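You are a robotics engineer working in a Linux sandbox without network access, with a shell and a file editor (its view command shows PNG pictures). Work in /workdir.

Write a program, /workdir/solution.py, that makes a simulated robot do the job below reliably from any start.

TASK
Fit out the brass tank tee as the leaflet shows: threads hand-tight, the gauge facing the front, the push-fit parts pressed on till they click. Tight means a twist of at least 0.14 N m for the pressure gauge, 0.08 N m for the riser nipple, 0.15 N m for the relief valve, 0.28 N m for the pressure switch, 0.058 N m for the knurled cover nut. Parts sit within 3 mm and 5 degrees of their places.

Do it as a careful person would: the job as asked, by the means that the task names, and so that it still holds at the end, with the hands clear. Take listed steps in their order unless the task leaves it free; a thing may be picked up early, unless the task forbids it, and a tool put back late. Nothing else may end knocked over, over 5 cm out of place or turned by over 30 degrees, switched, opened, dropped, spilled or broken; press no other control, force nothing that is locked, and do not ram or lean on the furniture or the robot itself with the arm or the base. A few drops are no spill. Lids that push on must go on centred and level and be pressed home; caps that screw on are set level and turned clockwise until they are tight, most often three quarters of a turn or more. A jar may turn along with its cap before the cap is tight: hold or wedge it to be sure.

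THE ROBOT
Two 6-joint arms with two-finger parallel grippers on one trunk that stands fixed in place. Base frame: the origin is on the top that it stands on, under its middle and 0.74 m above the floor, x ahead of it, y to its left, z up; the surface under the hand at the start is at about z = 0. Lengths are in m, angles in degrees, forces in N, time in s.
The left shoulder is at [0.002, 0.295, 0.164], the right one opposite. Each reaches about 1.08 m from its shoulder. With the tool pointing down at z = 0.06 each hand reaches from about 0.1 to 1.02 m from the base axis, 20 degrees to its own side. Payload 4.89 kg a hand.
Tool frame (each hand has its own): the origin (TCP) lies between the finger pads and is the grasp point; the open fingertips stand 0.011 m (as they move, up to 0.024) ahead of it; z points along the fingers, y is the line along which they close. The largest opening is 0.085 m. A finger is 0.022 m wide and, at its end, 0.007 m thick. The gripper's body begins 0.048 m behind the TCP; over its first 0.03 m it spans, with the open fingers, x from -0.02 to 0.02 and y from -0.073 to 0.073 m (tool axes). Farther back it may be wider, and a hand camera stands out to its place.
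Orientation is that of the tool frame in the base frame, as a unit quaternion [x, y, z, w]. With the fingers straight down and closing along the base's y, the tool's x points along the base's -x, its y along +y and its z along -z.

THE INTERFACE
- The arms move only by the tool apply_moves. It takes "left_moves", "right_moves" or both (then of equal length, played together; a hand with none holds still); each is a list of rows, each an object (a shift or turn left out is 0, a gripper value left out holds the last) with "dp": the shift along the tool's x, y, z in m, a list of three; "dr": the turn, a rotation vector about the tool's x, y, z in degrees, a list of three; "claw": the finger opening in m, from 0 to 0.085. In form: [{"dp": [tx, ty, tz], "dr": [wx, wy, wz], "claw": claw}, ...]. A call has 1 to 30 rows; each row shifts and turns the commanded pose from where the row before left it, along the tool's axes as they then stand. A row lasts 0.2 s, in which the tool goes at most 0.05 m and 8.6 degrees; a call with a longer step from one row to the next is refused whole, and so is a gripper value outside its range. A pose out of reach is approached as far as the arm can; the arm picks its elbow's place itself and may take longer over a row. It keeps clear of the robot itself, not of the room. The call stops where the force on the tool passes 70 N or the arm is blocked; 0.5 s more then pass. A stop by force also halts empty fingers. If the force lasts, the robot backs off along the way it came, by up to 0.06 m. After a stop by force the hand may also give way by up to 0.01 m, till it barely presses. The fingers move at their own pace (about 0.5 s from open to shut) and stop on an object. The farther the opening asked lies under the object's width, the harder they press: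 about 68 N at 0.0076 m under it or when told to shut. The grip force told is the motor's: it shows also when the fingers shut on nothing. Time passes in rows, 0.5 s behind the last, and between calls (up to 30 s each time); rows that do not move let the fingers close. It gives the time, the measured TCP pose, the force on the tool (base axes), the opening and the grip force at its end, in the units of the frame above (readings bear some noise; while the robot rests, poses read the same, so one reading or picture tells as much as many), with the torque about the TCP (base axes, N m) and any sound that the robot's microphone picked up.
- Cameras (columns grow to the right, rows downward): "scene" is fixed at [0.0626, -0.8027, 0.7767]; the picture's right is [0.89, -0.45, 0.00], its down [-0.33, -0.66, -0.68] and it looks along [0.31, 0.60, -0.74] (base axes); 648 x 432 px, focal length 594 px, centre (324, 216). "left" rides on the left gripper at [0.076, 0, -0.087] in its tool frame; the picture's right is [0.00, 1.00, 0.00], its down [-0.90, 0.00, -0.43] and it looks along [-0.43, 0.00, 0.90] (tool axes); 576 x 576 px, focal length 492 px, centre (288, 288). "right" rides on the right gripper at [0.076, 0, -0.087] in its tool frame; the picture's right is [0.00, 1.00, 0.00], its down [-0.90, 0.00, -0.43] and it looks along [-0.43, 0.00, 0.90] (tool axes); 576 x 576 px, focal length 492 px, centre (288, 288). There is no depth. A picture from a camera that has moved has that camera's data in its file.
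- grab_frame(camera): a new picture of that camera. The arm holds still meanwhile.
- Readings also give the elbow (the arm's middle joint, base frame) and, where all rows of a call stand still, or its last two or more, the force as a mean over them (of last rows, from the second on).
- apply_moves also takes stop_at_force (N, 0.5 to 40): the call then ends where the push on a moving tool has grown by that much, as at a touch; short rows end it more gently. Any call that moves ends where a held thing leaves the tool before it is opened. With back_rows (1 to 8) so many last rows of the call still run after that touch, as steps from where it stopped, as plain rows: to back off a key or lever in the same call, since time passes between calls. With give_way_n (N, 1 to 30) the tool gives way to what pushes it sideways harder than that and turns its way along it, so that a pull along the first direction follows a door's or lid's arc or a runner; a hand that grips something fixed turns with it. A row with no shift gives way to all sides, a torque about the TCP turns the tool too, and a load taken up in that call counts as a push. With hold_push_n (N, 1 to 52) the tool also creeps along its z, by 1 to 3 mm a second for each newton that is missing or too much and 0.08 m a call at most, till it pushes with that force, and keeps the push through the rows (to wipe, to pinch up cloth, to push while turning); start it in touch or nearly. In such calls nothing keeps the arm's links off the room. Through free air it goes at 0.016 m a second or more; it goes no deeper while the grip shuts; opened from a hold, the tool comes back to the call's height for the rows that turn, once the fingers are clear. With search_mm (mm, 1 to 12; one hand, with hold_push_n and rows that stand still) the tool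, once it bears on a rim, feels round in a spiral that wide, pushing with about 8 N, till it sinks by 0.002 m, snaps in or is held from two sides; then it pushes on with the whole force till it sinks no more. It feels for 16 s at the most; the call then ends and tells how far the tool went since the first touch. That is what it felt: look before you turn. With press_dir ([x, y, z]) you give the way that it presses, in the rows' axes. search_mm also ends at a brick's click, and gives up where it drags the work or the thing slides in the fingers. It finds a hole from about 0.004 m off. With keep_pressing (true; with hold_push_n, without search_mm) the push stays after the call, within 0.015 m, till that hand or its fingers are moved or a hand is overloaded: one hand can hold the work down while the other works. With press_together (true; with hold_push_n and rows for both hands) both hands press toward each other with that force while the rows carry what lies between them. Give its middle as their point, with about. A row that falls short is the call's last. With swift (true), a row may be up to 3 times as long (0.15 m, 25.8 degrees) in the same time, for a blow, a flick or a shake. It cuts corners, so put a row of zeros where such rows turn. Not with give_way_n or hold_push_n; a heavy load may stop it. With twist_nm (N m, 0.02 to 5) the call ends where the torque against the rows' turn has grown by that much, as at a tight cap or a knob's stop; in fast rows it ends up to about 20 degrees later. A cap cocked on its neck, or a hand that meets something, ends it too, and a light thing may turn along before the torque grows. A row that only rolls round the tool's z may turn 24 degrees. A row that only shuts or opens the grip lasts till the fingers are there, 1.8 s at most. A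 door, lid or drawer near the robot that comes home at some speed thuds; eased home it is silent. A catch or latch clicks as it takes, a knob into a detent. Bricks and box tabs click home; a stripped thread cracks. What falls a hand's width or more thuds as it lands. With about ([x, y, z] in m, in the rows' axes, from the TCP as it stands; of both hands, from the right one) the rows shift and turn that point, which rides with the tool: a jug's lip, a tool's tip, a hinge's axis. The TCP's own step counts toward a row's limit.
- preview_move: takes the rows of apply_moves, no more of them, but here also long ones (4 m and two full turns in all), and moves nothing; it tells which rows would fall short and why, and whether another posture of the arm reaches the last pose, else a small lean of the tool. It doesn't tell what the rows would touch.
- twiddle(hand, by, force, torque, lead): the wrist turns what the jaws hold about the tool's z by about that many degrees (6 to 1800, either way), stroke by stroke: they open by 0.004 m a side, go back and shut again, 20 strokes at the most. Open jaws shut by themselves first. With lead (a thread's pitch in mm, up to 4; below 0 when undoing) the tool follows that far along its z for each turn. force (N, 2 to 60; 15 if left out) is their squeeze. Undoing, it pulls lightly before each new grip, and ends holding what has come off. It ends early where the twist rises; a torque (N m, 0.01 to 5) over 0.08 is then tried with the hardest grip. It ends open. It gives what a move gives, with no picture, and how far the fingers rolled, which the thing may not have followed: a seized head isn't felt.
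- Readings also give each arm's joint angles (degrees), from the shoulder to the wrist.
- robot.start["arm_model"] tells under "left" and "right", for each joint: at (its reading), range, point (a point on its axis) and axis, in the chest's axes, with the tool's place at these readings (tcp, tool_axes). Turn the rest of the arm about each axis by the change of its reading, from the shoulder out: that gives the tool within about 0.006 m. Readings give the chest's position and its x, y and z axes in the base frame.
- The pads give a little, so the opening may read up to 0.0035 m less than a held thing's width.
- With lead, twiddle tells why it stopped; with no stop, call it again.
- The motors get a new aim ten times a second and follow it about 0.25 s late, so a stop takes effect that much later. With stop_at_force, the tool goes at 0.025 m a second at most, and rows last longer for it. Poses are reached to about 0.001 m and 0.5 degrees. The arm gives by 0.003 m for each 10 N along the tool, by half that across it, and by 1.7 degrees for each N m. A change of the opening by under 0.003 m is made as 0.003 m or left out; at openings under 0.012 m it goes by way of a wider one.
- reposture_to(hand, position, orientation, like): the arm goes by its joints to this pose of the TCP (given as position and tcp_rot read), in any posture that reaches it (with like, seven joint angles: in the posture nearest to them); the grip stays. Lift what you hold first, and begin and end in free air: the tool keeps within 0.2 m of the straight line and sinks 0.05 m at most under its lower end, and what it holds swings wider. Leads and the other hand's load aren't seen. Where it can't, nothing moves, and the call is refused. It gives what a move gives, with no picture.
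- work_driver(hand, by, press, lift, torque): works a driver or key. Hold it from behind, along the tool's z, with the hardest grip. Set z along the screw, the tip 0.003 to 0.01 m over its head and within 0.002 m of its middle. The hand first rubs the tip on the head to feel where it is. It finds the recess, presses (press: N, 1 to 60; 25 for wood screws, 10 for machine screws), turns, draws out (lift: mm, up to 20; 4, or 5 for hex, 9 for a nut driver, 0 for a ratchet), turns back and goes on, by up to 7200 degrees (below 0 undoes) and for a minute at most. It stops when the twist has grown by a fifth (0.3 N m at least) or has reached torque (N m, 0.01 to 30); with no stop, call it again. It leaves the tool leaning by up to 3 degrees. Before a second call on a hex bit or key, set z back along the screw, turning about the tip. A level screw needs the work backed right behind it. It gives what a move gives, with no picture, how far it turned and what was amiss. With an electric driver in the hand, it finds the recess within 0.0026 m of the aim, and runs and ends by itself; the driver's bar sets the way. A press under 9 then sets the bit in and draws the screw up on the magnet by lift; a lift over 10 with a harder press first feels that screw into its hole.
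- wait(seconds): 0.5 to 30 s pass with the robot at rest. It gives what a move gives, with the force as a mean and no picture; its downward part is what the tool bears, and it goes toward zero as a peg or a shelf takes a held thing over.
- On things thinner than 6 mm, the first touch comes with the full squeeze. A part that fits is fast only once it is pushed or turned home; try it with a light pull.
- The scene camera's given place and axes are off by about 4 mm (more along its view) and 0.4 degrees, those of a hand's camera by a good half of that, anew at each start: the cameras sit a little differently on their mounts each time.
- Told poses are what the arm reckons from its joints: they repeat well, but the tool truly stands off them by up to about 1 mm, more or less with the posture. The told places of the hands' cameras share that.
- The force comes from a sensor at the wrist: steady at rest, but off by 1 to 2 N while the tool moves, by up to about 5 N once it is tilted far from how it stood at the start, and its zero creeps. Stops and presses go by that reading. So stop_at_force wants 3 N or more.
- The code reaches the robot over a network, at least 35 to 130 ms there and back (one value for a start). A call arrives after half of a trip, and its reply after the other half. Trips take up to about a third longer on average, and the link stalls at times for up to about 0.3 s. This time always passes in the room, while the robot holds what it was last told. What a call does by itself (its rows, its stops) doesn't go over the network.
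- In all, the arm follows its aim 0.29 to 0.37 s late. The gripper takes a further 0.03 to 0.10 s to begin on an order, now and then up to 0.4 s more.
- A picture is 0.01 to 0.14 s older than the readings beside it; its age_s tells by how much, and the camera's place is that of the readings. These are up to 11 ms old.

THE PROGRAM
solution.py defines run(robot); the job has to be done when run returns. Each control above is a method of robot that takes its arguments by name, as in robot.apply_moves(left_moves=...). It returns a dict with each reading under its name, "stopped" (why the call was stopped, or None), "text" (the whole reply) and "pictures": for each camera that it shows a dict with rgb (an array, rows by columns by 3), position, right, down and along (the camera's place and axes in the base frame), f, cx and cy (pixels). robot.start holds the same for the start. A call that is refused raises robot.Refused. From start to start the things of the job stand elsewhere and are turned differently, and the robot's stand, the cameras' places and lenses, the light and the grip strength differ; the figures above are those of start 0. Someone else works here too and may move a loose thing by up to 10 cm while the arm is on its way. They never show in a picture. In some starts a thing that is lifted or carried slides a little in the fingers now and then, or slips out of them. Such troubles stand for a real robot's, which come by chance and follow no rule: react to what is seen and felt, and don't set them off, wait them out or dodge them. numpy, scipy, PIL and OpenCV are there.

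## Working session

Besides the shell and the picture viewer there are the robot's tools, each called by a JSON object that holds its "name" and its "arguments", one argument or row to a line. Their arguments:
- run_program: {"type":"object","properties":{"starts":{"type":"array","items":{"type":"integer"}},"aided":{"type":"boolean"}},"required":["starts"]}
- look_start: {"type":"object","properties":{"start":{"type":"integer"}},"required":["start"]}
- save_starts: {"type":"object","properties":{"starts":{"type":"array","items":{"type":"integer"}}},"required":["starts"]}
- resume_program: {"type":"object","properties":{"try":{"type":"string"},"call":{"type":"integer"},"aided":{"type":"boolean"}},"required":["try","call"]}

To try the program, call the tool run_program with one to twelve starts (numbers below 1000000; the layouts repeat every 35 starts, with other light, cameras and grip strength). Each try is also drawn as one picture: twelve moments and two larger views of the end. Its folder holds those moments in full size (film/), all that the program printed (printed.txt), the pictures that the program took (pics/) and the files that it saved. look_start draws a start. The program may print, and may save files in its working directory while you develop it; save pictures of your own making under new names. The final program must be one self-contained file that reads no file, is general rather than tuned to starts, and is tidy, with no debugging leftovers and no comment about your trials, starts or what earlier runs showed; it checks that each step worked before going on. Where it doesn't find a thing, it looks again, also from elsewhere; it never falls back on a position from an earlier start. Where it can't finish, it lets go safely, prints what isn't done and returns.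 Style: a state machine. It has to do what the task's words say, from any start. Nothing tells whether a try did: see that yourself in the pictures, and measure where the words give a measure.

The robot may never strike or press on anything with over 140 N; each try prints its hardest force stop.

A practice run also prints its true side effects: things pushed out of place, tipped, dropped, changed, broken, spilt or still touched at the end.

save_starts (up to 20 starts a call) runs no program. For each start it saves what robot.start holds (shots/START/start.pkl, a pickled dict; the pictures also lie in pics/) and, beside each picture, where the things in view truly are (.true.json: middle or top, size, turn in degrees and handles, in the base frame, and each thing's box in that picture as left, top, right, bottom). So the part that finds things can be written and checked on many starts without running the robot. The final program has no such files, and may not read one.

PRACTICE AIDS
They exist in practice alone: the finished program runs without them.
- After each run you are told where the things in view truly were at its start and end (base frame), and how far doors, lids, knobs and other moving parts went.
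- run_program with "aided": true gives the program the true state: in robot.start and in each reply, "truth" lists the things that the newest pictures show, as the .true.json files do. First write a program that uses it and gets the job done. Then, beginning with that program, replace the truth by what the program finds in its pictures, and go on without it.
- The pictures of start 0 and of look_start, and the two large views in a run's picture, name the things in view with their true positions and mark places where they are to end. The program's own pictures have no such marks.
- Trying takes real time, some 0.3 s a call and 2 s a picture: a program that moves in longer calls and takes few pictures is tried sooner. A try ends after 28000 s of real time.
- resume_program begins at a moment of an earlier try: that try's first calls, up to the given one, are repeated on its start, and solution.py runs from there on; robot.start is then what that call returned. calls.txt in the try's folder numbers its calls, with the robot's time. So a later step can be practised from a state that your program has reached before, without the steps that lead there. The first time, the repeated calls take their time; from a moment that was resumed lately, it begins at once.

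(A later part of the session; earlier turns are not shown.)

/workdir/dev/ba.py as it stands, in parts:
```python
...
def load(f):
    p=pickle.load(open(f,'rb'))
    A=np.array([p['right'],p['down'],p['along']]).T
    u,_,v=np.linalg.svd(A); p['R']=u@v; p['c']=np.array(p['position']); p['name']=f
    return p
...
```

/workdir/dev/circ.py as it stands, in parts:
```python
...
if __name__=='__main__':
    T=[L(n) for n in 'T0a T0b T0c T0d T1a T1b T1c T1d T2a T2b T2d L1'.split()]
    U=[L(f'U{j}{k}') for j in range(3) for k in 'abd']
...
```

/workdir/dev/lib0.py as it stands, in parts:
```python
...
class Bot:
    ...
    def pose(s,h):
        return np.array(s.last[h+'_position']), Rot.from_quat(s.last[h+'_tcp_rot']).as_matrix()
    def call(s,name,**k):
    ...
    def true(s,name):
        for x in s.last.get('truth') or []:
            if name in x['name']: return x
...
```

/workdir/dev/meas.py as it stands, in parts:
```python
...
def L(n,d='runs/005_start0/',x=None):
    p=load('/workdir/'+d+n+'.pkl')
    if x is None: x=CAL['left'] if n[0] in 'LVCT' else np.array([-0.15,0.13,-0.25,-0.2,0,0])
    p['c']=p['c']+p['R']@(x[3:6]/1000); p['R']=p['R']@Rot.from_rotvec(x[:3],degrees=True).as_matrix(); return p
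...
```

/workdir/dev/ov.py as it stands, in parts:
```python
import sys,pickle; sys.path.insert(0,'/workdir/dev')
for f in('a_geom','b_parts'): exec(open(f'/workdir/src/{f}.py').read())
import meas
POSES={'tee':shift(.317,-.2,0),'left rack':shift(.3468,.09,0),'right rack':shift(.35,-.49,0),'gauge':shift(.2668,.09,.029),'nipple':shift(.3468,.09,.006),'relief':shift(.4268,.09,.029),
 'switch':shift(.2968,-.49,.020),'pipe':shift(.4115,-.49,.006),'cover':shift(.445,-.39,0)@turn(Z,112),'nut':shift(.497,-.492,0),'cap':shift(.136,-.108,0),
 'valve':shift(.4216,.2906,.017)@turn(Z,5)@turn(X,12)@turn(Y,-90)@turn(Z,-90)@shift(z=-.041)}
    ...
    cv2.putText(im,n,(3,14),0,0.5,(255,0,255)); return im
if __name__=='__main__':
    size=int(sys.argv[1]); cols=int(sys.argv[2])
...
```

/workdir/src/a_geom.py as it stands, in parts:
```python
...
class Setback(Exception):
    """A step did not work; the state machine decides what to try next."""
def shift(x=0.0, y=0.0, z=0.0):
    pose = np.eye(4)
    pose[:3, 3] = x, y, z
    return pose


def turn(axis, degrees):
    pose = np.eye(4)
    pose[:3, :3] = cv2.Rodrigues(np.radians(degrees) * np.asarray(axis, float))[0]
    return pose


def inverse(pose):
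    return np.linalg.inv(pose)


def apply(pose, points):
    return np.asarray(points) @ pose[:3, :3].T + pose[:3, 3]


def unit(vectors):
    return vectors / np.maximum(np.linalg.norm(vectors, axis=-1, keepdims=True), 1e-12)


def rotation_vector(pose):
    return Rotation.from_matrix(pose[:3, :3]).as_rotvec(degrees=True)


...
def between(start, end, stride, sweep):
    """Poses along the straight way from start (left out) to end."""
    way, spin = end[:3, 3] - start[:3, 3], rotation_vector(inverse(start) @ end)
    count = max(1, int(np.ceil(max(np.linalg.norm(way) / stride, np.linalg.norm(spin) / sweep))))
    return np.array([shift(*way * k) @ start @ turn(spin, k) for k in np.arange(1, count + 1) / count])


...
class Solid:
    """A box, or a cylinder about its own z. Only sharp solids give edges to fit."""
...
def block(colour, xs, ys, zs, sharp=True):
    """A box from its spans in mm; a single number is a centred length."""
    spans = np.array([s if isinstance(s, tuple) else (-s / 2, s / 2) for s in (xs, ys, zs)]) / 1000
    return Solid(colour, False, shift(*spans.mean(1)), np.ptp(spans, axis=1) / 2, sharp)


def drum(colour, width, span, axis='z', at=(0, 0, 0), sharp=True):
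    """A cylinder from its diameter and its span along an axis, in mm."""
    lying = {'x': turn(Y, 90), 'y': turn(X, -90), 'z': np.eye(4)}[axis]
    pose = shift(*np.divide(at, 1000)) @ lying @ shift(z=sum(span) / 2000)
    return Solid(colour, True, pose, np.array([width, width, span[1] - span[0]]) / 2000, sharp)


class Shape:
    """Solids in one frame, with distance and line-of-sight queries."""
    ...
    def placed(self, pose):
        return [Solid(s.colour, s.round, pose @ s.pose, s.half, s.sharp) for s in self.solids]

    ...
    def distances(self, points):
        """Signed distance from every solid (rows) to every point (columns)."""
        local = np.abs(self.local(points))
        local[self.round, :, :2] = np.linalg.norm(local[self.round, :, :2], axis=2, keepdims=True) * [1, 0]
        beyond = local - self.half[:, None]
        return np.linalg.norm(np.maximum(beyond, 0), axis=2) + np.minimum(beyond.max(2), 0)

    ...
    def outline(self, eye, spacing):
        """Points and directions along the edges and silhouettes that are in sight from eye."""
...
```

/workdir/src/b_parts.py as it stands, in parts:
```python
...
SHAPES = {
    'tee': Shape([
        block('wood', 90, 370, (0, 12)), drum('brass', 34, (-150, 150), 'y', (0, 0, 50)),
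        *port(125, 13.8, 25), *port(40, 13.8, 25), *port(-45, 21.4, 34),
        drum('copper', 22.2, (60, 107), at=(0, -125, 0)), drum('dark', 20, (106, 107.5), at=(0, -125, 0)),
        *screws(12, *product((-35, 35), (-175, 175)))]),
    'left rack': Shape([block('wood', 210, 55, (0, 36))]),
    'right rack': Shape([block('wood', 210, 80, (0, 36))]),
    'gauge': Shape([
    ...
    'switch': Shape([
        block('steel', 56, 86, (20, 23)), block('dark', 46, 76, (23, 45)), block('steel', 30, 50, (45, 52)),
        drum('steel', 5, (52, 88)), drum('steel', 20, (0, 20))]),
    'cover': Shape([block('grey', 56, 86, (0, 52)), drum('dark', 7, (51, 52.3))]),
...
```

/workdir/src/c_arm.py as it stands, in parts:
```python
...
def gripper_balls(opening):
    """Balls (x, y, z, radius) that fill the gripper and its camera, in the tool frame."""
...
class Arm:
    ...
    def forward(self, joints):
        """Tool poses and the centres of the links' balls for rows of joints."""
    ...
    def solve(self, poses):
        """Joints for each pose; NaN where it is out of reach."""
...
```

View /workdir/viz/m.png

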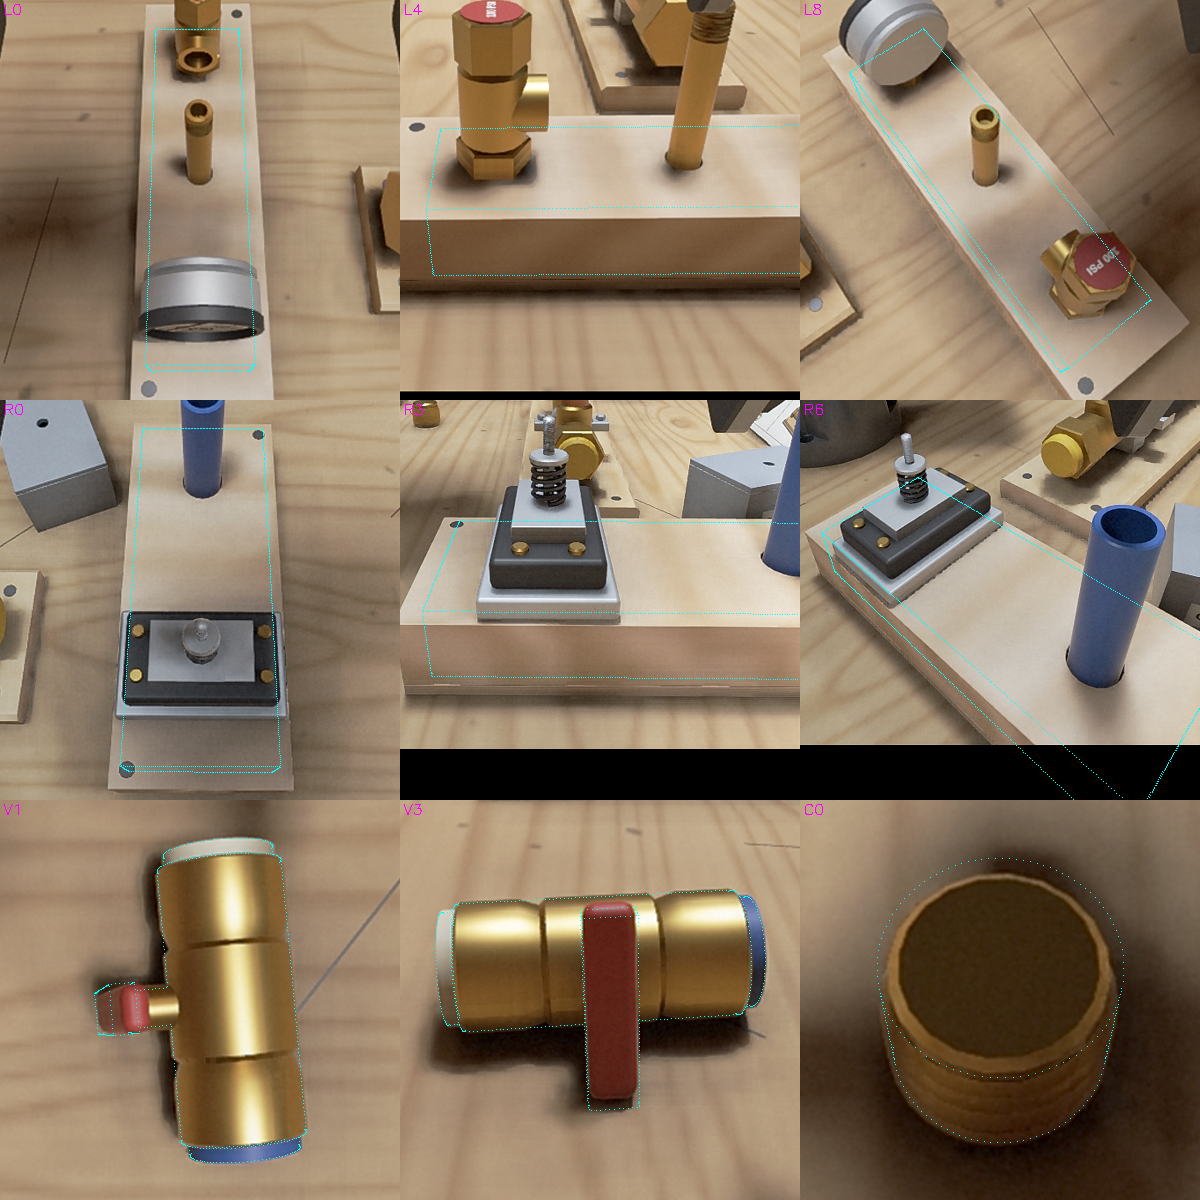

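```bash
cd /workdir; cat > src/e_vision.py <<'E'


# ---------------------------------------------------------------- seeing

def sample(image, pixels):
    flat = np.asarray(pixels, np.float32).reshape(-1, 2)
    rows = np.resize(flat, (-(-len(flat) // 512), 512, 2))
    values = cv2.remap(image, rows, None, cv2.INTER_LINEAR, borderMode=cv2.BORDER_REPLICATE)
    return values.reshape(-1, *image.shape[2:])[:len(flat)].reshape(pixels.shape[:-1] + image.shape[2:])


def nudged(pose, step):
    """A pose shifted by step[:3] and turned by step[3:] (radians) about its origin, in outer axes."""
    origin = pose[:3, 3]
    return shift(*(origin + step[:3])) @ turn(step[3:], np.degrees(1)) @ shift(*-origin) @ pose


class Picture:
    def __init__(self, data, mount=np.eye(4)):
        self.image = cv2.GaussianBlur(data['rgb'].astype(np.float32), (0, 0), 0.6)
        self.told = shift(*data['position'])
        self.told[:3, :3] = Rotation.from_matrix(np.c_[data['right'], data['down'], data['along']]).as_matrix()
        self.pose = self.told @ mount
        self.focal, self.centre = data['f'], np.array([data['cx'], data['cy']]) - 0.5
        self.open = np.ones(self.image.shape[:2], np.float32)

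    @property
    def eye(self):
        return self.pose[:3, 3]

    def project(self, points):
        local = (points - self.eye) @ self.pose[:3, :3]
        return local[..., :2] / np.maximum(local[..., 2:], 1e-3) * self.focal + self.centre

    def rays(self, pixels):
        return np.c_[(pixels - self.centre) / self.focal, np.ones(len(pixels))] @ self.pose[:3, :3].T

    def shows(self, pixels):
        inside = ((pixels > 3) & (pixels < np.array(self.open.shape[::-1]) - 4)).all(-1)
        return inside & (sample(self.open, pixels) > 0.99)

    def edges(self, points, ways, reach):
        """For each model edge point: its normal in the picture, the offset to a real edge, and its contrast."""
        pixels = self.project(points)
        along = unit(self.project(points + 1e-4 * ways) - pixels)
        normals = along[:, ::-1] * [1, -1]
        offsets = np.arange(-reach - 1.5, reach + 1.6, 0.5)
        line = pixels[:, None] + normals[:, None] * offsets[:, None]
        profile = sum(sample(self.image, line + k * along[:, None]) for k in (-1, 0, 1)) / 3
        slope = np.linalg.norm(profile[:, 4:] - profile[:, :-4], axis=2)
        level = profile[:, 2:-2].mean(2) + 25
        offsets = offsets[3:-3]
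        before, here, after = slope[:, :-2], slope[:, 1:-1], slope[:, 2:]
        contrast = here / level[:, 1:-1] * ((here > before) & (here >= after))
        best = np.arange(len(points)), (np.sqrt(contrast) * np.exp(-(offsets / reach) ** 2)).argmax(1)
        finer = 0.25 * (before - after)[best] / np.minimum((before - 2 * here + after)[best], -1e-6)
        return normals, offsets[best[1]] + np.clip(finer, -0.25, 0.25), contrast[best] * self.shows(pixels)
E
cat > dev/dims.py <<'E'
import sys,pickle; sys.path.insert(0,'/workdir/dev')
exec(open('/workdir/dev/ov.py').read().split("if __name__")[0])
exec(open('/workdir/src/e_vision.py').read())
np.set_printoptions(precision=1, suppress=True, linewidth=160)
def pic(n):
    p=meas.L(n); return Picture(dict(rgb=p['rgb'],position=p['c'],right=p['R'][:,0],down=p['R'][:,1],along=p['R'][:,2],f=p['f'],cx=p['cx'],cy=p['cy']))
def dims(name,pics,others=(),reaches=(10,8,6,4,3,2,2,2),pose=None):
    pose=POSES[name] if pose is None else pose
    sol=list(SHAPES[name].solids); blk=sum([SHAPES[o].placed(inverse(pose)@POSES[o]) for o in others],[])
    for k in range(len(sol)):
        if not sol[k].sharp: continue
        s0=sol[k]; x=np.zeros(6)
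        for reach in reaches:
            A=[];b=[];w=[]
            s=sol[k]; S=Shape([s]+[Solid(o.colour,o.round,o.pose,o.half,False) for j,o in enumerate(sol+blk) if j!=k])
            for p in pics:
                P,W=S.outline(apply(inverse(pose),p.eye),0.001)
                if not len(P): continue
                u=apply(inverse(s.pose),P)/s.half; Pw=apply(pose,P); n,o,c=p.edges(Pw,W@pose[:3,:3].T,reach)
                R=(pose@s.pose)[:3,:3]; G=np.stack([((p.project(Pw+1e-4*R[:,i])-p.project(Pw))*n).sum(1)*10 for i in range(3)],1)
                H=G*u
                if s.round: H=np.c_[H[:,0]+H[:,1],0*H[:,0],H[:,2]]
                A.append(np.c_[G,H]);b.append(o);w.append(np.clip(c/0.25,0,1))
            if not A: break
            A,b,w=map(np.concatenate,(A,b,w)); d=np.zeros(6)
            for it in range(6):
                ww=w/(1+((b-A@d)/(reach/4))**2)**2*(0.1)
                d=np.linalg.solve(A.T@(A*ww[:,None])+np.eye(6)*0.3,A.T@(ww*b)-0.3*x)
            x+=d; h=x[3:].copy()
            if s.round: h[1]=h[0]
            sol[k]=Solid(s.colour,s.round,s0.pose@shift(*x[:3]/1000),np.maximum(s0.half+h/1000,1e-4))
        s=sol[k]; c=s.pose[:3,3]*1000; e=np.abs(s.pose[:3,:3])@s.half*1000
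        print(name,k,s.colour,'round' if s.round else 'box','centre',c,'size',2*e,'z',np.array([c[2]-e[2],c[2]+e[2]]),'n',int(w.sum()) if len(A) else 0)
if __name__=='__main__':
    Lp=[pic(f'L{i}') for i in range(9)]; Rp=[pic(f'R{i}') for i in range(8)]
    T=[pic(n) for n in 'T0a T0b T0c T0d T1a T1b T1c T1d T2a T2b T2d'.split()]
    todo=sys.argv[1:]
    if 'L' in todo:
        dims('left rack',Lp,('gauge','nipple','relief'))
        for n in('gauge','nipple','relief'): dims(n,Lp,('left rack',),reaches=(5,4,3,2,2))
    if 'R' in todo:
        dims('right rack',Rp,('switch','pipe'))
        for n in('switch','pipe'): dims(n,Rp,('right rack',),reaches=(5,4,3,2,2))
    if 'T' in todo: dims('tee',T,reaches=(6,4,3,2,2))
E
python3 - <<'E'
import re
s=open('/workdir/src/b_parts.py').read()
s=s.replace("block('wood', 210, 55, (0, 36))","block('wood', 245, 68, (0, 36))").replace("block('wood', 210, 80, (0, 36))","block('wood', (-118,108), 90, (0, 36))")
s=s.replace("""        block('steel', 56, 86, (20, 23)), block('dark', 46, 76, (23, 45)), block('steel', 30, 50, (45, 52)),
        drum('steel', 5, (52, 88)), drum('steel', 20, (0, 20))]),""","""        block('steel', 56, 86, (16, 24)), block('dark', 46, 76, (24, 40)), block('steel', 30, 50, (40, 48)),
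        drum('dark', 13, (48, 69)), drum('steel', 15, (69, 72)), drum('steel', 5, (72, 88)), drum('steel', 20, (0, 16))]),""")
open('/workdir/src/b_parts.py','w').write(s)
E
python3 dev/ov.py 300 4 L1:gauge L3:gauge L4:relief L6:relief R0:switch R3:switch R6:switch R4:switch T0a:tee T0c:tee T1b:tee T2d:tee; python3 dev/dims.py L R T
```

```text
left rack 0 wood box centre [-0.2 -0.2 18.9] size [249.6  70.   37.5] z [ 0.2 37.6] n 6102
gauge 0 steel round centre [ 2.2 -0.  48.4] size [17.  52.9 52.9] z [21.9 74.8] n 1275
gauge 1 dark round centre [-9.7 -0.3 48.6] size [ 1.6 55.5 55.5] z [20.9 76.3] n 1543
gauge 2 brass box centre [ 1.  0. 18.] size [13.4 14.  12. ] z [12. 24.] n 150
gauge 3 brass round centre [0.3 0.1 5.9] size [12.1 12.1 11.8] z [ 0.  11.8] n 22
nipple 0 brass round centre [-0.3 -0.3 50.7] size [ 13.3  13.3 101.5] z [  0.  101.5] n 1513
relief 0 brass round centre [0.4 0.2 7. ] size [21. 21. 14.] z [ 0. 14.] n 11
relief 1 brass round centre [-0.2  0.  35.5] size [26.7 26.7 41.3] z [14.9 56.1] n 914
relief 2 brass round centre [-0.5 -0.2 64.9] size [25.9 25.9 18.2] z [55.8 74. ] n 1083
relief 3 red round centre [-0.4 -0.1 74.2] size [23.  23.   2.5] z [73.  75.5] n 558
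relief 4 brass round centre [-12.7  -0.1  35.1] size [25.3 25.8 25.8] z [22.1 48. ] n 440
right rack 0 wood box centre [-3.  -0.5 18.6] size [224.3  92.8  33.4] z [ 1.9 35.3] n 4372
switch 0 steel box centre [-0.3 -0.1 19.8] size [56.  85.6  7. ] z [16.3 23.3] n 1861
switch 1 dark box centre [-0.1 -0.1 31.3] size [46.8 75.2 15.6] z [23.5 39.1] n 1894
switch 2 steel box centre [-0.4 -0.5 44.1] size [30.5 51.6  8. ] z [40.1 48.1] n 1446
switch 3 dark round centre [ 0.2 -0.2 58.6] size [13.4 13.4 21.1] z [48.1 69.2] n 363
switch 4 steel round centre [-0.6 -0.4 70.4] size [16.3 16.3  1.1] z [69.8 70.9] n 493
switch 5 steel round centre [-0.4 -0.6 80. ] size [ 4.5  4.5 15.8] z [72.1 87.9] n 286
switch 6 steel round centre [0. 0. 8.] size [20. 20. 16.] z [ 0. 16.] n 0
pipe 0 blue round centre [ 0.4 -0.1 55.1] size [ 22.5  22.5 110.3] z [  0.  110.3] n 768
tee 0 wood box centre [-0.2 -1.   7.8] size [ 90.1 369.7  14. ] z [ 0.8 14.8] n 6330
tee 1 brass round centre [-0.1  0.3 49.3] size [ 32.9 301.   32.9] z [32.8 65.7] n 4216
tee 2 brass round centre [ -0.4 125.1  66.8] size [25.6 25.6 23.7] z [55.  78.7] n 833
tee 3 dark round centre [ -0.3 124.9  77.9] size [13.9 13.9  1.7] z [77.  78.7] n 363
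tee 4 brass round centre [-0.2 40.1 66.8] size [25.5 25.5 23.5] z [55.  78.5] n 1051
tee 5 dark round centre [-0.1 40.  77.7] size [14.  14.   1.5] z [77.  78.5] n 412
tee 6 brass round centre [ -0.  -45.   66.8] size [33.1 33.1 23.4] z [55.2 78.5] n 976
tee 7 dark round centre [  0.  -45.1  77.6] size [21.7 21.7  1.2] z [77.  78.2] n 462
tee 8 copper round centre [   0.1 -125.    83.3] size [21.9 21.9 46.6] z [ 60.  106.6] n 592
tee 9 dark round centre [   0.3 -125.2  107. ] size [20.3 20.3  1.4] z [106.2 107.7] n 249
tee 10 grey round centre [ -35.  -175.    11.8] size [7.5 7.5 1.5] z [11.  12.5] n 0
tee 11 grey round centre [-35.  175.   11.8] size [7.5 7.5 1.5] z [11.  12.5] n 0
tee 12 grey round centre [  35.  -175.    11.8] size [7.5 7.5 1.5] z [11.  12.5] n 0
tee 13 grey round centre [ 35.  175.   11.8] size [7.5 7.5 1.5] z [11.  12.5] n 0
```

View /workdir/viz/m.png

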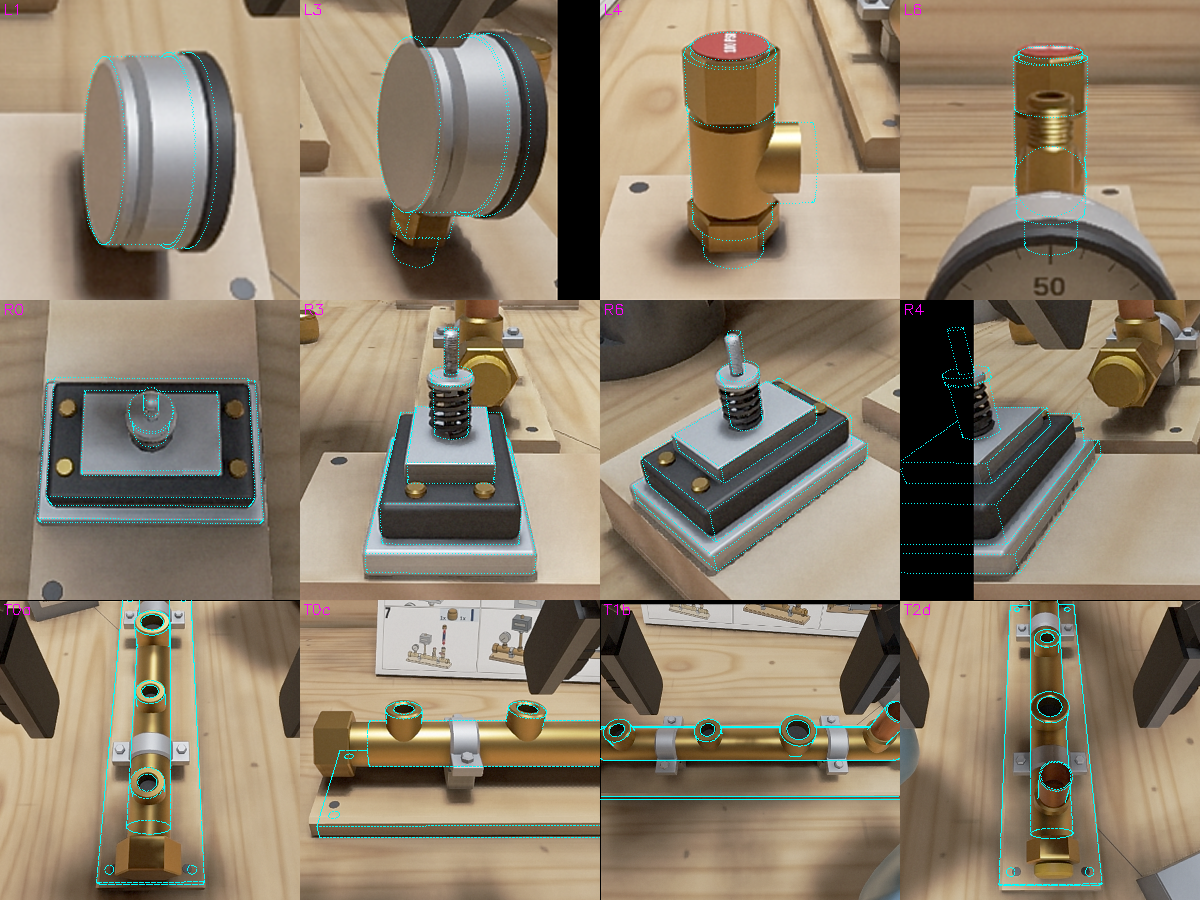

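```bash
cd /workdir; cat > src/b_parts.py <<'E'


# ---------------------------------------------------------------- what the kit looks like (mm)

def screws(top, *places):
    return [drum('grey', 7, (top - 1, top + 0.5), at=(x, y, 0)) for x, y in places]


def port(y, bore, boss):
    return [drum('brass', boss, (55, 78.4), at=(0, y, 0)), drum('dark', bore, (77.9, 78.5), at=(0, y, 0))]


def clamp(y):
    return [drum('steel', 37, (y - 7, y + 7), 'y', (0, 0, 49)), block('steel', 60, (y - 7, y + 7), (46, 52))]


SHAPES = {
    'tee': Shape([
        block('wood', 90, 370, (0, 15)), *screws(15, *product((-35, 35), (-173, 173))),
        drum('brass', 33, (-170, 170), 'y', (0, 0, 49)), *clamp(82.5), *clamp(-85),
        drum('brass', 44, (160, 180), 'y', (0, 0, 49), sharp=False), drum('brass', 38, (-180, -160), 'y', (0, 0, 49), sharp=False),
        *port(125, 14, 25.5), *port(40, 14, 25.5), *port(-45, 21.6, 33), drum('brass', 31, (55, 78.4), at=(0, -125, 0)),
        drum('copper', 22.2, (78, 107), at=(0, -125, 0)), drum('shade', 20.2, (106.5, 107.1), at=(0, -125, 0))]),
    'left rack': Shape([block('wood', 250, 70, (0, 38)), *screws(38, (-117, 27), (117, -27))]),
    'right rack': Shape([block('wood', 225, 94, (0, 36)), *screws(36, (-104, 39), (104, -39))]),
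    'gauge': Shape([
        drum('steel', 50, (-7, 11), 'x', (0, 0, 49)), drum('dark', 54, (-11.5, -7), 'x', (0, 0, 49)),
        block('brass', 14, 14, (11, 25)), drum('brass', 13, (0, 11))]),
    'nipple': Shape([drum('brass', 13.5, (0, 102))]),
    'relief': Shape([
        drum('brass', 21, (0, 9)), drum('brass', 30, (9, 17), sharp=False), drum('brass', 27, (17, 55)),
        drum('brass', 26.5, (55, 74)), drum('red', 23, (74, 75)), drum('brass', 22, (-22, 0), 'x', (0, 0, 36))]),
    'switch': Shape([
        drum('steel', 20, (0, 16)), block('steel', 56, 86, (16, 23)), block('dark', 46.5, 76, (23, 39)), block('steel', 30, 51, (39, 48)),
        drum('dark', 13.5, (48, 69)), drum('steel', 16, (69, 71)), drum('steel', 4.6, (71, 88))]),
    'cover': Shape([block('grey', 56, 86, (0, 52)), drum('dark', 7, (51.6, 52.1))]),
    'nut': Shape([drum('brass', 16, (0, 16))]),
    'valve': Shape([
        drum('white', 30, (0, 4)), drum('brass', 34, (4, 78)), drum('blue', 30, (78, 82)),
        drum('brass', 10, (-29, 0), 'x', (0, 0, 41)), block('red', (-35, -29), 48, (35, 47))]),
    'pipe': Shape([drum('blue', 22.2, (0, 110))]),
    'cap': Shape([drum('white', 30, (0, 3)), drum('brass', 34, (3, 29)), drum('brass', 31, (29, 31))]),
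}
E
sed -i "s/'right rack':shift(.35,-.49,0)/'right rack':shift(.347,-.49,0)/" dev/ov.py
cat >> dev/dims.py <<'E'
    if 'V' in todo:
        dims('valve',[pic(f'V{i}') for i in range(6)],reaches=(4,3,2,2)); dims('cap',[pic(f'C{i}') for i in range(2)],reaches=(4,3,2,2))
E
python3 dev/dims.py L R T V | grep -v -E "^(switch|pipe|nipple|tee (1[2-9]|2))"; python3 dev/ov.py 400 3 T0c:tee U2a:tee T2d:tee L8:left_rack R0:right_rack C1:cap; cat shots/0/pics/000_scene.true.json | head -c 1500 | tr -d ' \n' | grep -o '{"name":"leaflet.*' | head -c 400
```

```text
left rack 0 wood box centre [-0.2 -0.2 18.9] size [249.6  70.   37.5] z [ 0.2 37.6] n 6137
left rack 1 grey round centre [-116.5   26.1   37.7] size [7.3 7.3 1.3] z [37.  38.3] n 123
left rack 2 grey round centre [115.9 -26.1  37.4] size [7.4 7.4 0.9] z [37.  37.9] n 171
gauge 0 steel round centre [ 1.8 -0.  48.5] size [17.9 52.7 52.7] z [22.1 74.8] n 1281
gauge 1 dark round centre [-9.9 -0.2 48.7] size [ 1.2 55.7 55.7] z [20.8 76.5] n 1606
gauge 2 brass box centre [ 1.   0.1 17.6] size [13.6 13.8 14.9] z [10.1 25. ] n 190
gauge 3 brass round centre [ 0.4 -0.   5.6] size [12.2 12.2 11.2] z [ 0.  11.2] n 8
relief 0 brass round centre [0.  0.  4.5] size [21. 21.  9.] z [0. 9.] n 0
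relief 2 brass round centre [-0.3  0.  37.8] size [26.8 26.8 36.6] z [19.5 56.1] n 1002
relief 3 brass round centre [-0.4 -0.2 64.8] size [25.9 25.9 18.2] z [55.8 73.9] n 912
relief 4 red round centre [-0.3  0.1 75.1] size [23.1 23.1  0.7] z [74.8 75.5] n 956
relief 5 brass round centre [-10.6  -0.1  36.7] size [21.2 22.7 22.7] z [25.4 48.1] n 608
right rack 0 wood box centre [ 0.  -0.5 16.2] size [224.3  92.9  38.2] z [-2.9 35.3] n 4634
right rack 1 grey round centre [-103.2   37.1   35.2] size [7.7 7.7 0.2] z [35.1 35.3] n 240
right rack 2 grey round centre [103.5 -37.3  35.3] size [7.7 7.7 0.2] z [35.2 35.4] n 182
tee 0 wood box centre [-0.2 -1.   7.8] size [ 90.1 369.7  14. ] z [ 0.8 14.8] n 6189
tee 1 grey round centre [ -35.  -173.    14.8] size [7.2 7.2 1.5] z [14.  15.5] n 5
tee 3 grey round centre [  34.9 -173.    14.7] size [7.1 7.1 1.5] z [14.  15.5] n 3
tee 4 grey round centre [ 35.3 172.9  14.8] size [6.3 6.3 1.6] z [14.  15.6] n 40
tee 5 brass round centre [-0.1 -0.  49.3] size [ 32.9 340.   32.9] z [32.8 65.7] n 3842
tee 6 steel round centre [-0.3 83.1 49.8] size [38.5 16.  38.5] z [30.5 69.1] n 1359
tee 7 steel box centre [-0.2 82.2 49.2] size [60.8 14.3  3.7] z [47.4 51.1] n 714
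tee 8 steel round centre [  0.1 -86.   49.5] size [38.7 16.  38.7] z [30.2 68.8] n 842
tee 9 steel box centre [ -0.2 -84.6  49.3] size [58.8 16.   6.8] z [45.9 52.6] n 494
valve 0 white round centre [ 0.1 -0.   2. ] size [30.9 30.9  3.9] z [0.1 3.9] n 392
valve 1 brass round centre [-0.2 -0.1 41.1] size [34.8 34.8 73.4] z [ 4.4 77.8] n 1401
valve 2 blue round centre [-0.1 -0.1 79.9] size [30.8 30.8  4.3] z [77.8 82.1] n 631
valve 3 brass round centre [-14.2   0.6  40.9] size [28.5 11.9 11.9] z [34.9 46.8] n 109
valve 4 red box centre [-31.6  -0.8  40.9] size [ 6.1 48.5 12.1] z [34.8 46.9] n 754
cap 0 white round centre [-0.2 -0.4  2. ] size [29.2 29.2  2. ] z [1. 3.] n 21
cap 1 brass round centre [ 0.2  0.1 17.5] size [34.8 34.8 26.1] z [ 4.5 30.6] n 286
cap 2 brass round centre [ 0.2  0.4 29.4] size [30.8 30.8  0.9] z [29.  29.9] n 0
{"name":"leaflet","centre":[0.635,-0.249,0.133],"size":[0.42,0.193,
```

View /workdir/viz/m.png

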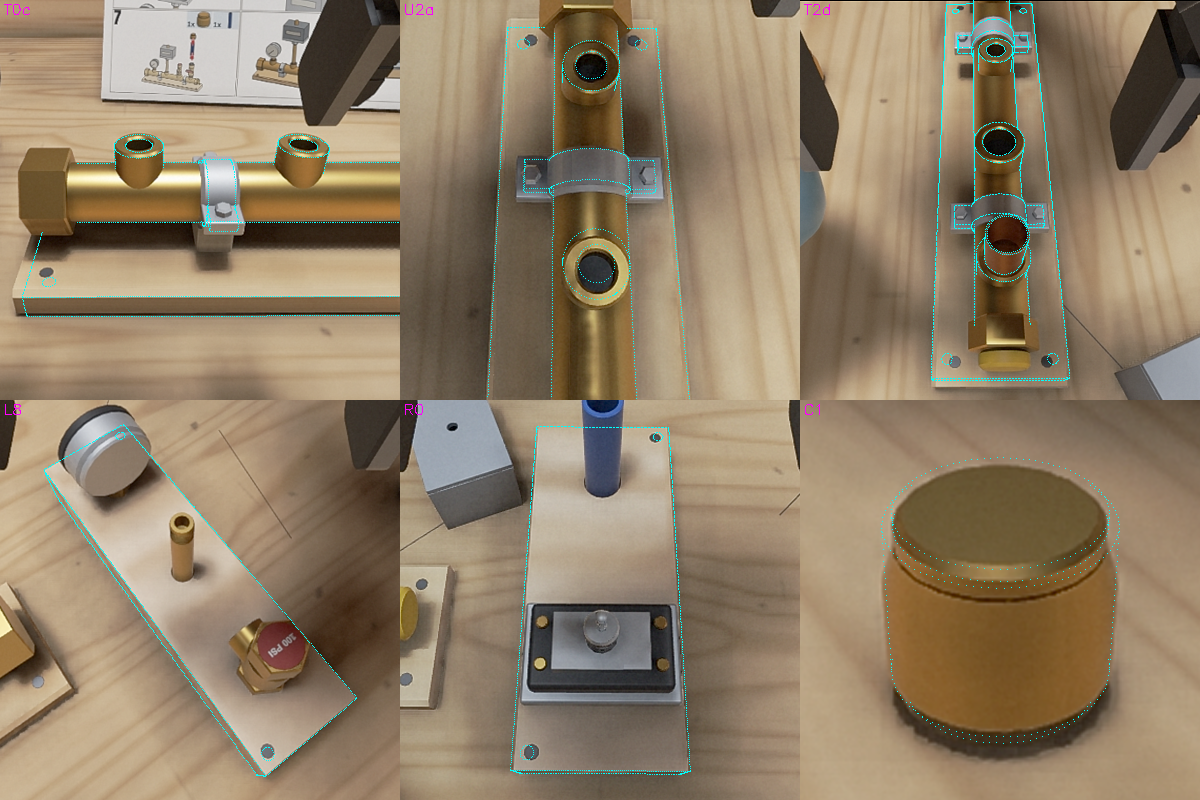

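```bash
cd /workdir; python3 - <<'E'
s=open('/workdir/src/b_parts.py').read()
s=s.replace("block('wood', 90, 370, (0, 15)), *screws(15, *product((-35, 35), (-173, 173)))","block('wood', 90, 380, (0, 15)), *screws(15, *product((-31, 31), (-176, 176)))")
s=s.replace("drum('steel', 37, (y - 7, y + 7), 'y', (0, 0, 49)), block('steel', 60, (y - 7, y + 7), (46, 52))","drum('steel', 38.5, (y - 8, y + 8), 'y', (0, 0, 49.5)), block('steel', 70, (y - 8, y + 8), (46, 52))")
s=s.replace("*clamp(82.5), *clamp(-85)","*clamp(82.5), *clamp(-85)")
s=s.replace("(-117, 27), (117, -27)","(-116, 26), (116, -26)").replace("block('wood', 225, 94, (0, 36)), *screws(36, (-104, 39), (104, -39))","block('wood', 225, 93, (0, 35.5)), *screws(35.2, (-103.4, 37.3), (103.4, -37.3))")
s=s.replace("drum('grey', 7, (top","drum('grey', 7.3, (top")
s=s.replace("drum('steel', 50, (-7, 11), 'x', (0, 0, 49)), drum('dark', 54, (-11.5, -7), 'x', (0, 0, 49))","drum('steel', 52, (-7, 11), 'x', (0, 0, 48.6)), drum('dark', 55.5, (-12, -7), 'x', (0, 0, 48.6))")
s=s.replace("drum('white', 30, (0, 3)), drum('brass', 34, (3, 29)), drum('brass', 31, (29, 31))","drum('white', 30, (0, 4)), drum('brass', 34.4, (4, 21)), drum('brass', 31.5, (21, 30.5))")
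s=s.replace("drum('white', 30, (0, 4)), drum('brass', 34, (4, 78)), drum('blue', 30, (78, 82))","drum('white', 30.6, (0, 4)), drum('brass', 34.4, (4, 78)), drum('blue', 30.6, (78, 82))").replace("drum('brass', 10, (-29, 0)","drum('brass', 11.5, (-29, 0)")
open('/workdir/src/b_parts.py','w').write(s)
E
python3 dev/dims.py T V | grep -E "^(tee [0-9] |cap)"; python3 dev/dims.py L | grep gauge
cat >> src/a_geom.py <<'E'

    def skin(self, spacing):
        """Points all over the outer surface, with their normals and the index of their solid."""
        points, normals, owners = [], [], []
        for index, solid in enumerate(self.solids):
            ticks = [np.linspace(-1, 1, 2 * max(1, round(2 * h / spacing)) + 1)[1::2] for h in solid.half]
            for k, end in product(range(3), (-1.0, 1.0)):
                face = np.array(list(product(*ticks[:k], [end], *ticks[k + 1:])))
                normal = np.tile(end * np.eye(3)[k], (len(face), 1))
                if solid.round and k < 2:
                    normal = unit(face * [1, 1, 0])
                    face = normal + face * Z
                keep = (np.hypot(*face[:, :2].T) < 1.001) | (not solid.round)
                points.append(apply(solid.pose, face[keep] * solid.half))
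                normals.append(normal[keep] @ solid.pose[:3, :3].T)
                owners += [index] * keep.sum()
        points, normals = np.concatenate(points), np.concatenate(normals)
        outer = self.distances(points + 0.0002 * normals).min(0) > 0
        return points[outer], normals[outer], np.array(owners)[outer]
E
cat > src/d_motion.py <<'E'


# ---------------------------------------------------------------- moving

ROOM = [
    block('wood', 4000, 4000, (-100, 0)), block('wood', (790, 900), 4000, 4000), block('wood', 4000, (740, 900), 4000),
    block('wood', (600, 900), 4000, (720, 900)), drum('dark', 110, (0, 60), at=(-10, 0, 0)), block('dark', (-100, 90), 70, (0, 115)),
    *Shape([drum('dark', 46, (0, 750))]).placed(shift(0.01, 0, 0.1) @ turn(Y, -14))]
PARKING = np.array([(pan, lean, 85 - lean, 85, 0, 0) for pan in (35, 50, 20, 70, 5, 95, 125, -15) for lean in (-20, -40)], float)
LINK_GAP, TRAVEL_GAP, CLOSE_GAP = 0.008, 0.014, 0.0015


@dataclass
class Thing:
    """Something on the bench. While it is held, hold is its pose in the tool frame."""
    name: str
    shape: Shape
    pose: np.ndarray = None
    hold: np.ndarray = None


class Hand:
    """One arm with its gripper and camera. It keeps track of the commanded pose."""

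    def __init__(self, cell, name):
        self.cell, self.name = cell, name
        self.arm = Arm(cell.robot.start['arm_model'][name], np.array(cell.robot.start['chest position']))
        self.pose = self.measured
        self.load = None
        self.mount = np.eye(4)

    def reading(self, key):
        return self.cell.reply[f'{self.name}_{key}']

    @property
    def measured(self):
        pose = shift(*self.reading('position'))
        pose[:3, :3] = Rotation.from_quat(self.reading('tcp_rot')).as_matrix()
        return pose

    @property
    def joints(self):
        return self.arm.joints(self.reading('joint angles'))

    @property
    def opening(self):
        return min(self.reading('grip_width'), 0.085)

    @property
    def other(self):
        return next(hand for hand in self.cell.hands if hand is not self)

    def balls(self, joints, opening=None, hold=None):
        """Centres and radii of the balls of links, gripper and load, in this order."""
        tool = gripper_balls(self.opening if opening is None else opening)
        if hold is not None:
            shape, pose = hold
            points = apply(pose, shape.skin(0.012)[0])
            tool = np.r_[tool, np.c_[points, np.full(len(points), 0.003)]]
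        poses, links = self.arm.forward(joints)
        carried = tool[:, :3] @ poses[:, :3, :3].transpose(0, 2, 1) + poses[:, None, :3, 3]
        return np.concatenate([links, carried], axis=1), np.r_[self.arm.radii, tool[:, 3]]

    def room(self, joints, gap, opening=None, hold=None, without=(), alone=False):
        """Spare clearance at each row of joints. With alone, the other arm is taken to make way."""
        joints = np.atleast_2d(joints)
        spare = np.full(len(joints), -1.0)
        valid = ~np.isnan(joints).any(1)
        if not valid.any():
            return spare
        centres, radii = self.balls(joints[valid], opening, hold)
        link = np.r_[self.arm.link, np.full(len(radii) - len(self.arm.link), 8)]
        padded = radii + np.where(link < 8, LINK_GAP, gap)
        moving, outer, inner = link > 0, link >= 5, link <= 2
        things = self.cell.obstacles(without).distances(centres[:, moving].reshape(-1, 3)).min(0)
        gaps = [things.reshape(len(centres), -1) - padded[moving]]
        others, other_radii = self.other.balls(self.other.joints)
        count = (self.other.arm.link == 0).sum() if alone else len(other_radii)
        pairs = [(moving, others[:, :count], other_radii[:count] + 0.012), (outer, centres[:, inner], radii[inner] + 0.012),
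                 (link == 8, centres[:, link == 4], radii[link == 4] + 0.01)]
        for mine, theirs, their_radii in pairs:
            apart = np.linalg.norm(centres[:, mine, None] - theirs[:, None], axis=3)
            gaps.append((apart - their_radii).min(2) - padded[mine])
        spare[valid] = np.concatenate(gaps, axis=1).min(1)
        return spare

    def send(self, rows, **options):
        return self.cell.call('apply_moves', **{f'{self.name}_moves': rows}, **options)['stopped']

    def follow(self, poses, **options):
        """Run through poses, one a row. Returns why it was stopped, or None."""
        for first in range(0, len(poses), 28):
            rows = []
            for pose in poses[first:first + 28]:
                step = inverse(self.pose) @ pose
                rows.append({'dp': step[:3, 3].tolist(), 'dr': rotation_vector(step).tolist()})
                self.pose = pose
            stopped = self.send(rows + [{}] * (not options), **options)
            error = inverse(self.pose) @ self.measured
            astray = np.linalg.norm(error[:3, 3]) > 0.003 or np.linalg.norm(rotation_vector(error)) > 1.5
            trust = 1.0 if stopped or astray else 0.0 if options else 0.3
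            self.pose = self.pose @ shift(*trust * error[:3, 3]) @ turn(rotation_vector(error), trust)
            if stopped:
                return stopped
        return None

    def line(self, pose, stride=0.03, sweep=6.0, **options):
        return self.follow(between(self.pose, pose, stride, sweep), **options)

    def grip(self, opening):
        self.send([{'claw': float(np.clip(opening, 0, 0.085))}])

    def swing(self, *stations):
        """Rows of joints through the stations, spaced to suit the rows of a move."""
        path = []
        for start, end in zip(stations, stations[1:]):
            poses = self.arm.forward(np.linspace(start, end, 13))[0]
            stride = np.linalg.norm(np.diff(poses[:, :3, 3], axis=0), axis=1).max()
            sweep = Rotation.from_matrix(poses[:-1, :3, :3].transpose(0, 2, 1) @ poses[1:, :3, :3]).magnitude().max()
            count = int(12 * max(stride / 0.035, np.degrees(sweep) / 7.5)) + 1
            path.append(np.linspace(start, end, count + 1)[1:])
        return path

    def raised(self, joints, height):
        pose = self.arm.forward(joints)[0][0]
        lifted = self.arm.solve(shift(z=max(0.0, height - pose[2, 3])) @ pose)[0]
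        return joints if np.isnan(lifted).any() else lifted

    def route(self, goal):
        """Legs of a free way to the goal joints: direct, over the top, or by a detour."""
        start = self.joints
        hold = self.load and (self.load.shape, self.load.hold)
        least = min(0.0, self.room([start, goal], TRAVEL_GAP, hold=hold).min() - 0.001)
        for attempt in range(120):
            height = (0.0, 0.2, 0.28, 0.36, 0.44)[attempt % 5]
            via = [self.raised(start, height), self.raised(goal, height)]
            if attempt >= 5:
                middle = (via[0] + via[1]) / 2 + self.cell.dice.normal(size=6) * [25, 18, 22, 0, 0, 30]
                middle[3:5] = middle[1] + middle[2], 0
                via.insert(1, np.clip(middle, *JOINT_RANGE))
            legs = [leg for leg in self.swing(start, *via, goal) if len(leg) > 1 or not np.allclose(leg[0], start)]
            if all(self.room(leg, TRAVEL_GAP, hold=hold).min() >= least for leg in legs):
                return legs
        return None

    def make_way(self, spots, radii, gap=0.05):
        """Park this arm clear of the balls that the other one needs."""
        def spare(joints):
            centres, own = self.balls(joints)
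            moving = slice((self.arm.link == 0).sum(), None)
            return (np.linalg.norm(centres[0, moving, None] - spots, axis=2) - radii - own[moving, None]).min()

        if spare(self.joints) > gap:
            return
        places = PARKING * [-self.arm.side, 1, 1, 1, 1, 1]
        places = places[self.room(places, TRAVEL_GAP) > 0]
        for goal in sorted(places, key=lambda joints: -min(spare(joints), 0.1)):
            legs = self.route(goal)
            if legs is not None:
                return self.run(legs)

    def run(self, legs):
        for leg in legs:
            poses = self.arm.forward(leg)[0]
            stopped = self.follow(np.r_[between(self.pose, poses[0], 0.045, 8.0), poses[1:]])
            if stopped or np.linalg.norm(self.pose[:3, 3] - poses[-1, :3, 3]) > 0.006:
                raise Setback(f'the {self.name} arm did not get there: {stopped}')

    def travel(self, pose, then=()):
        """Go to a pose through free air, after the other arm has made way for it and the poses in then."""
        joints = self.arm.solve(np.array([pose, *then]))
        if np.isnan(joints).any():
            raise Setback(f'out of reach of the {self.name} arm')
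        centres, radii = self.balls(np.r_[joints, np.linspace(self.joints, joints[0], 5)[1:-1]])
        self.other.make_way(centres.reshape(-1, 3), np.tile(radii, len(centres)))
        legs = self.route(joints[0])
        if legs is None:
            raise Setback(f'no free way for the {self.name} arm')
        self.run(legs)


class Cell:
    """The robot, its latest readings and what is known of the bench."""

    def __init__(self, robot):
        self.robot, self.reply = robot, robot.start
        self.dice = np.random.default_rng(0)
        self.things = {name: Thing(name, shape) for name, shape in SHAPES.items()}
        self.hands = [Hand(self, 'left'), Hand(self, 'right')]

    def call(self, tool, **arguments):
        try:
            self.reply = getattr(self.robot, tool)(**arguments)
        except self.robot.Refused as refusal:
            raise Setback(f'{tool} was refused: {refusal}') from None
        return self.reply

    def obstacles(self, without=()):
        known = [t for t in self.things.values() if t.pose is not None and t.hold is None and t not in without]
        return Shape(ROOM + [solid for thing in known for solid in thing.shape.placed(thing.pose)])
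E
python3 - <<'E'
import json,glob
d=json.load(open(glob.glob('/workdir/shots/0/pics/*scene.true.json')[0])); print([t for t in (d['things'] if isinstance(d,dict) else d) if t['name']=='leaflet'])
import pickle
p=pickle.load(open('/workdir/shots/0/start.pkl','rb'))['pictures']['left']; print({k:v for k,v in p.items() if k!='rgb'})
E
```

```text
tee 0 wood box centre [-0.2 -0.1  7.8] size [ 90.1 380.1  14. ] z [ 0.8 14.8] n 6545
tee 1 grey round centre [ -30.  -175.2   14.8] size [7.4 7.4 1.6] z [14.  15.6] n 30
tee 2 grey round centre [-30.4 175.2  15.7] size [7.3 7.3 3.5] z [14.  17.5] n 221
tee 3 grey round centre [  30.7 -175.    14.8] size [7.5 7.5 1.7] z [14.  15.7] n 25
tee 4 grey round centre [ 29.8 175.9  15.3] size [7.3 7.3 2.6] z [14.  16.6] n 129
tee 5 brass round centre [-0.1 -0.  49.3] size [ 32.9 340.   32.9] z [32.8 65.7] n 3792
tee 6 steel round centre [-0.3 83.1 49.8] size [38.6 16.  38.6] z [30.5 69.1] n 1298
tee 7 steel box centre [ 0.6 83.  49.4] size [67.  19.4  7.4] z [45.7 53.1] n 1486
tee 8 steel round centre [  0.1 -86.   49.5] size [38.7 16.  38.7] z [30.2 68.9] n 801
tee 9 steel box centre [  0.4 -84.6  49.1] size [65.7 16.1  7.1] z [45.6 52.7] n 723
cap 0 white round centre [-0.1 -0.1  2.2] size [29.5 29.5  3.6] z [0.4 4. ] n 21
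cap 1 brass round centre [ 0.2  0.2 12.8] size [34.8 34.8 16.5] z [ 4.5 21.1] n 247
cap 2 brass round centre [ 0.2  0.1 25.3] size [30.9 30.9  8. ] z [21.3 29.3] n 250
gauge 0 steel round centre [ 1.8 -0.  48.4] size [17.8 52.9 52.9] z [21.9 74.8] n 1271
gauge 1 dark round centre [-9.9 -0.2 48.6] size [ 1.2 55.7 55.7] z [20.8 76.5] n 1600
gauge 2 brass box centre [ 1.   0.1 17.6] size [13.6 13.8 14.9] z [10.1 25. ] n 193
gauge 3 brass round centre [ 0.4 -0.   5.6] size [12.2 12.2 11.2] z [ 0.  11.2] n 6
[{'name': 'leaflet', 'centre': [0.635, -0.249, 0.133], 'size': [0.42, 0.193, 0.265], 'yaw': -95.0, 'tilt': 0, 'foot_top_z': [0.0, 0.265], 'box': [371, 64, 627, 309]}]
{'position': array([0.4843, 0.0432, 0.4558]), 'right': array([-2.5e-03,  1.0e+00, -2.0e-04]), 'down': array([0.9025, 0.0023, 0.4306]), 'along': array([ 4.306e-01,  9.000e-04, -9.025e-01]), 'f': 492.0, 'cx': 288.0, 'cy': 288.0, 'age_s': 0.051}
```

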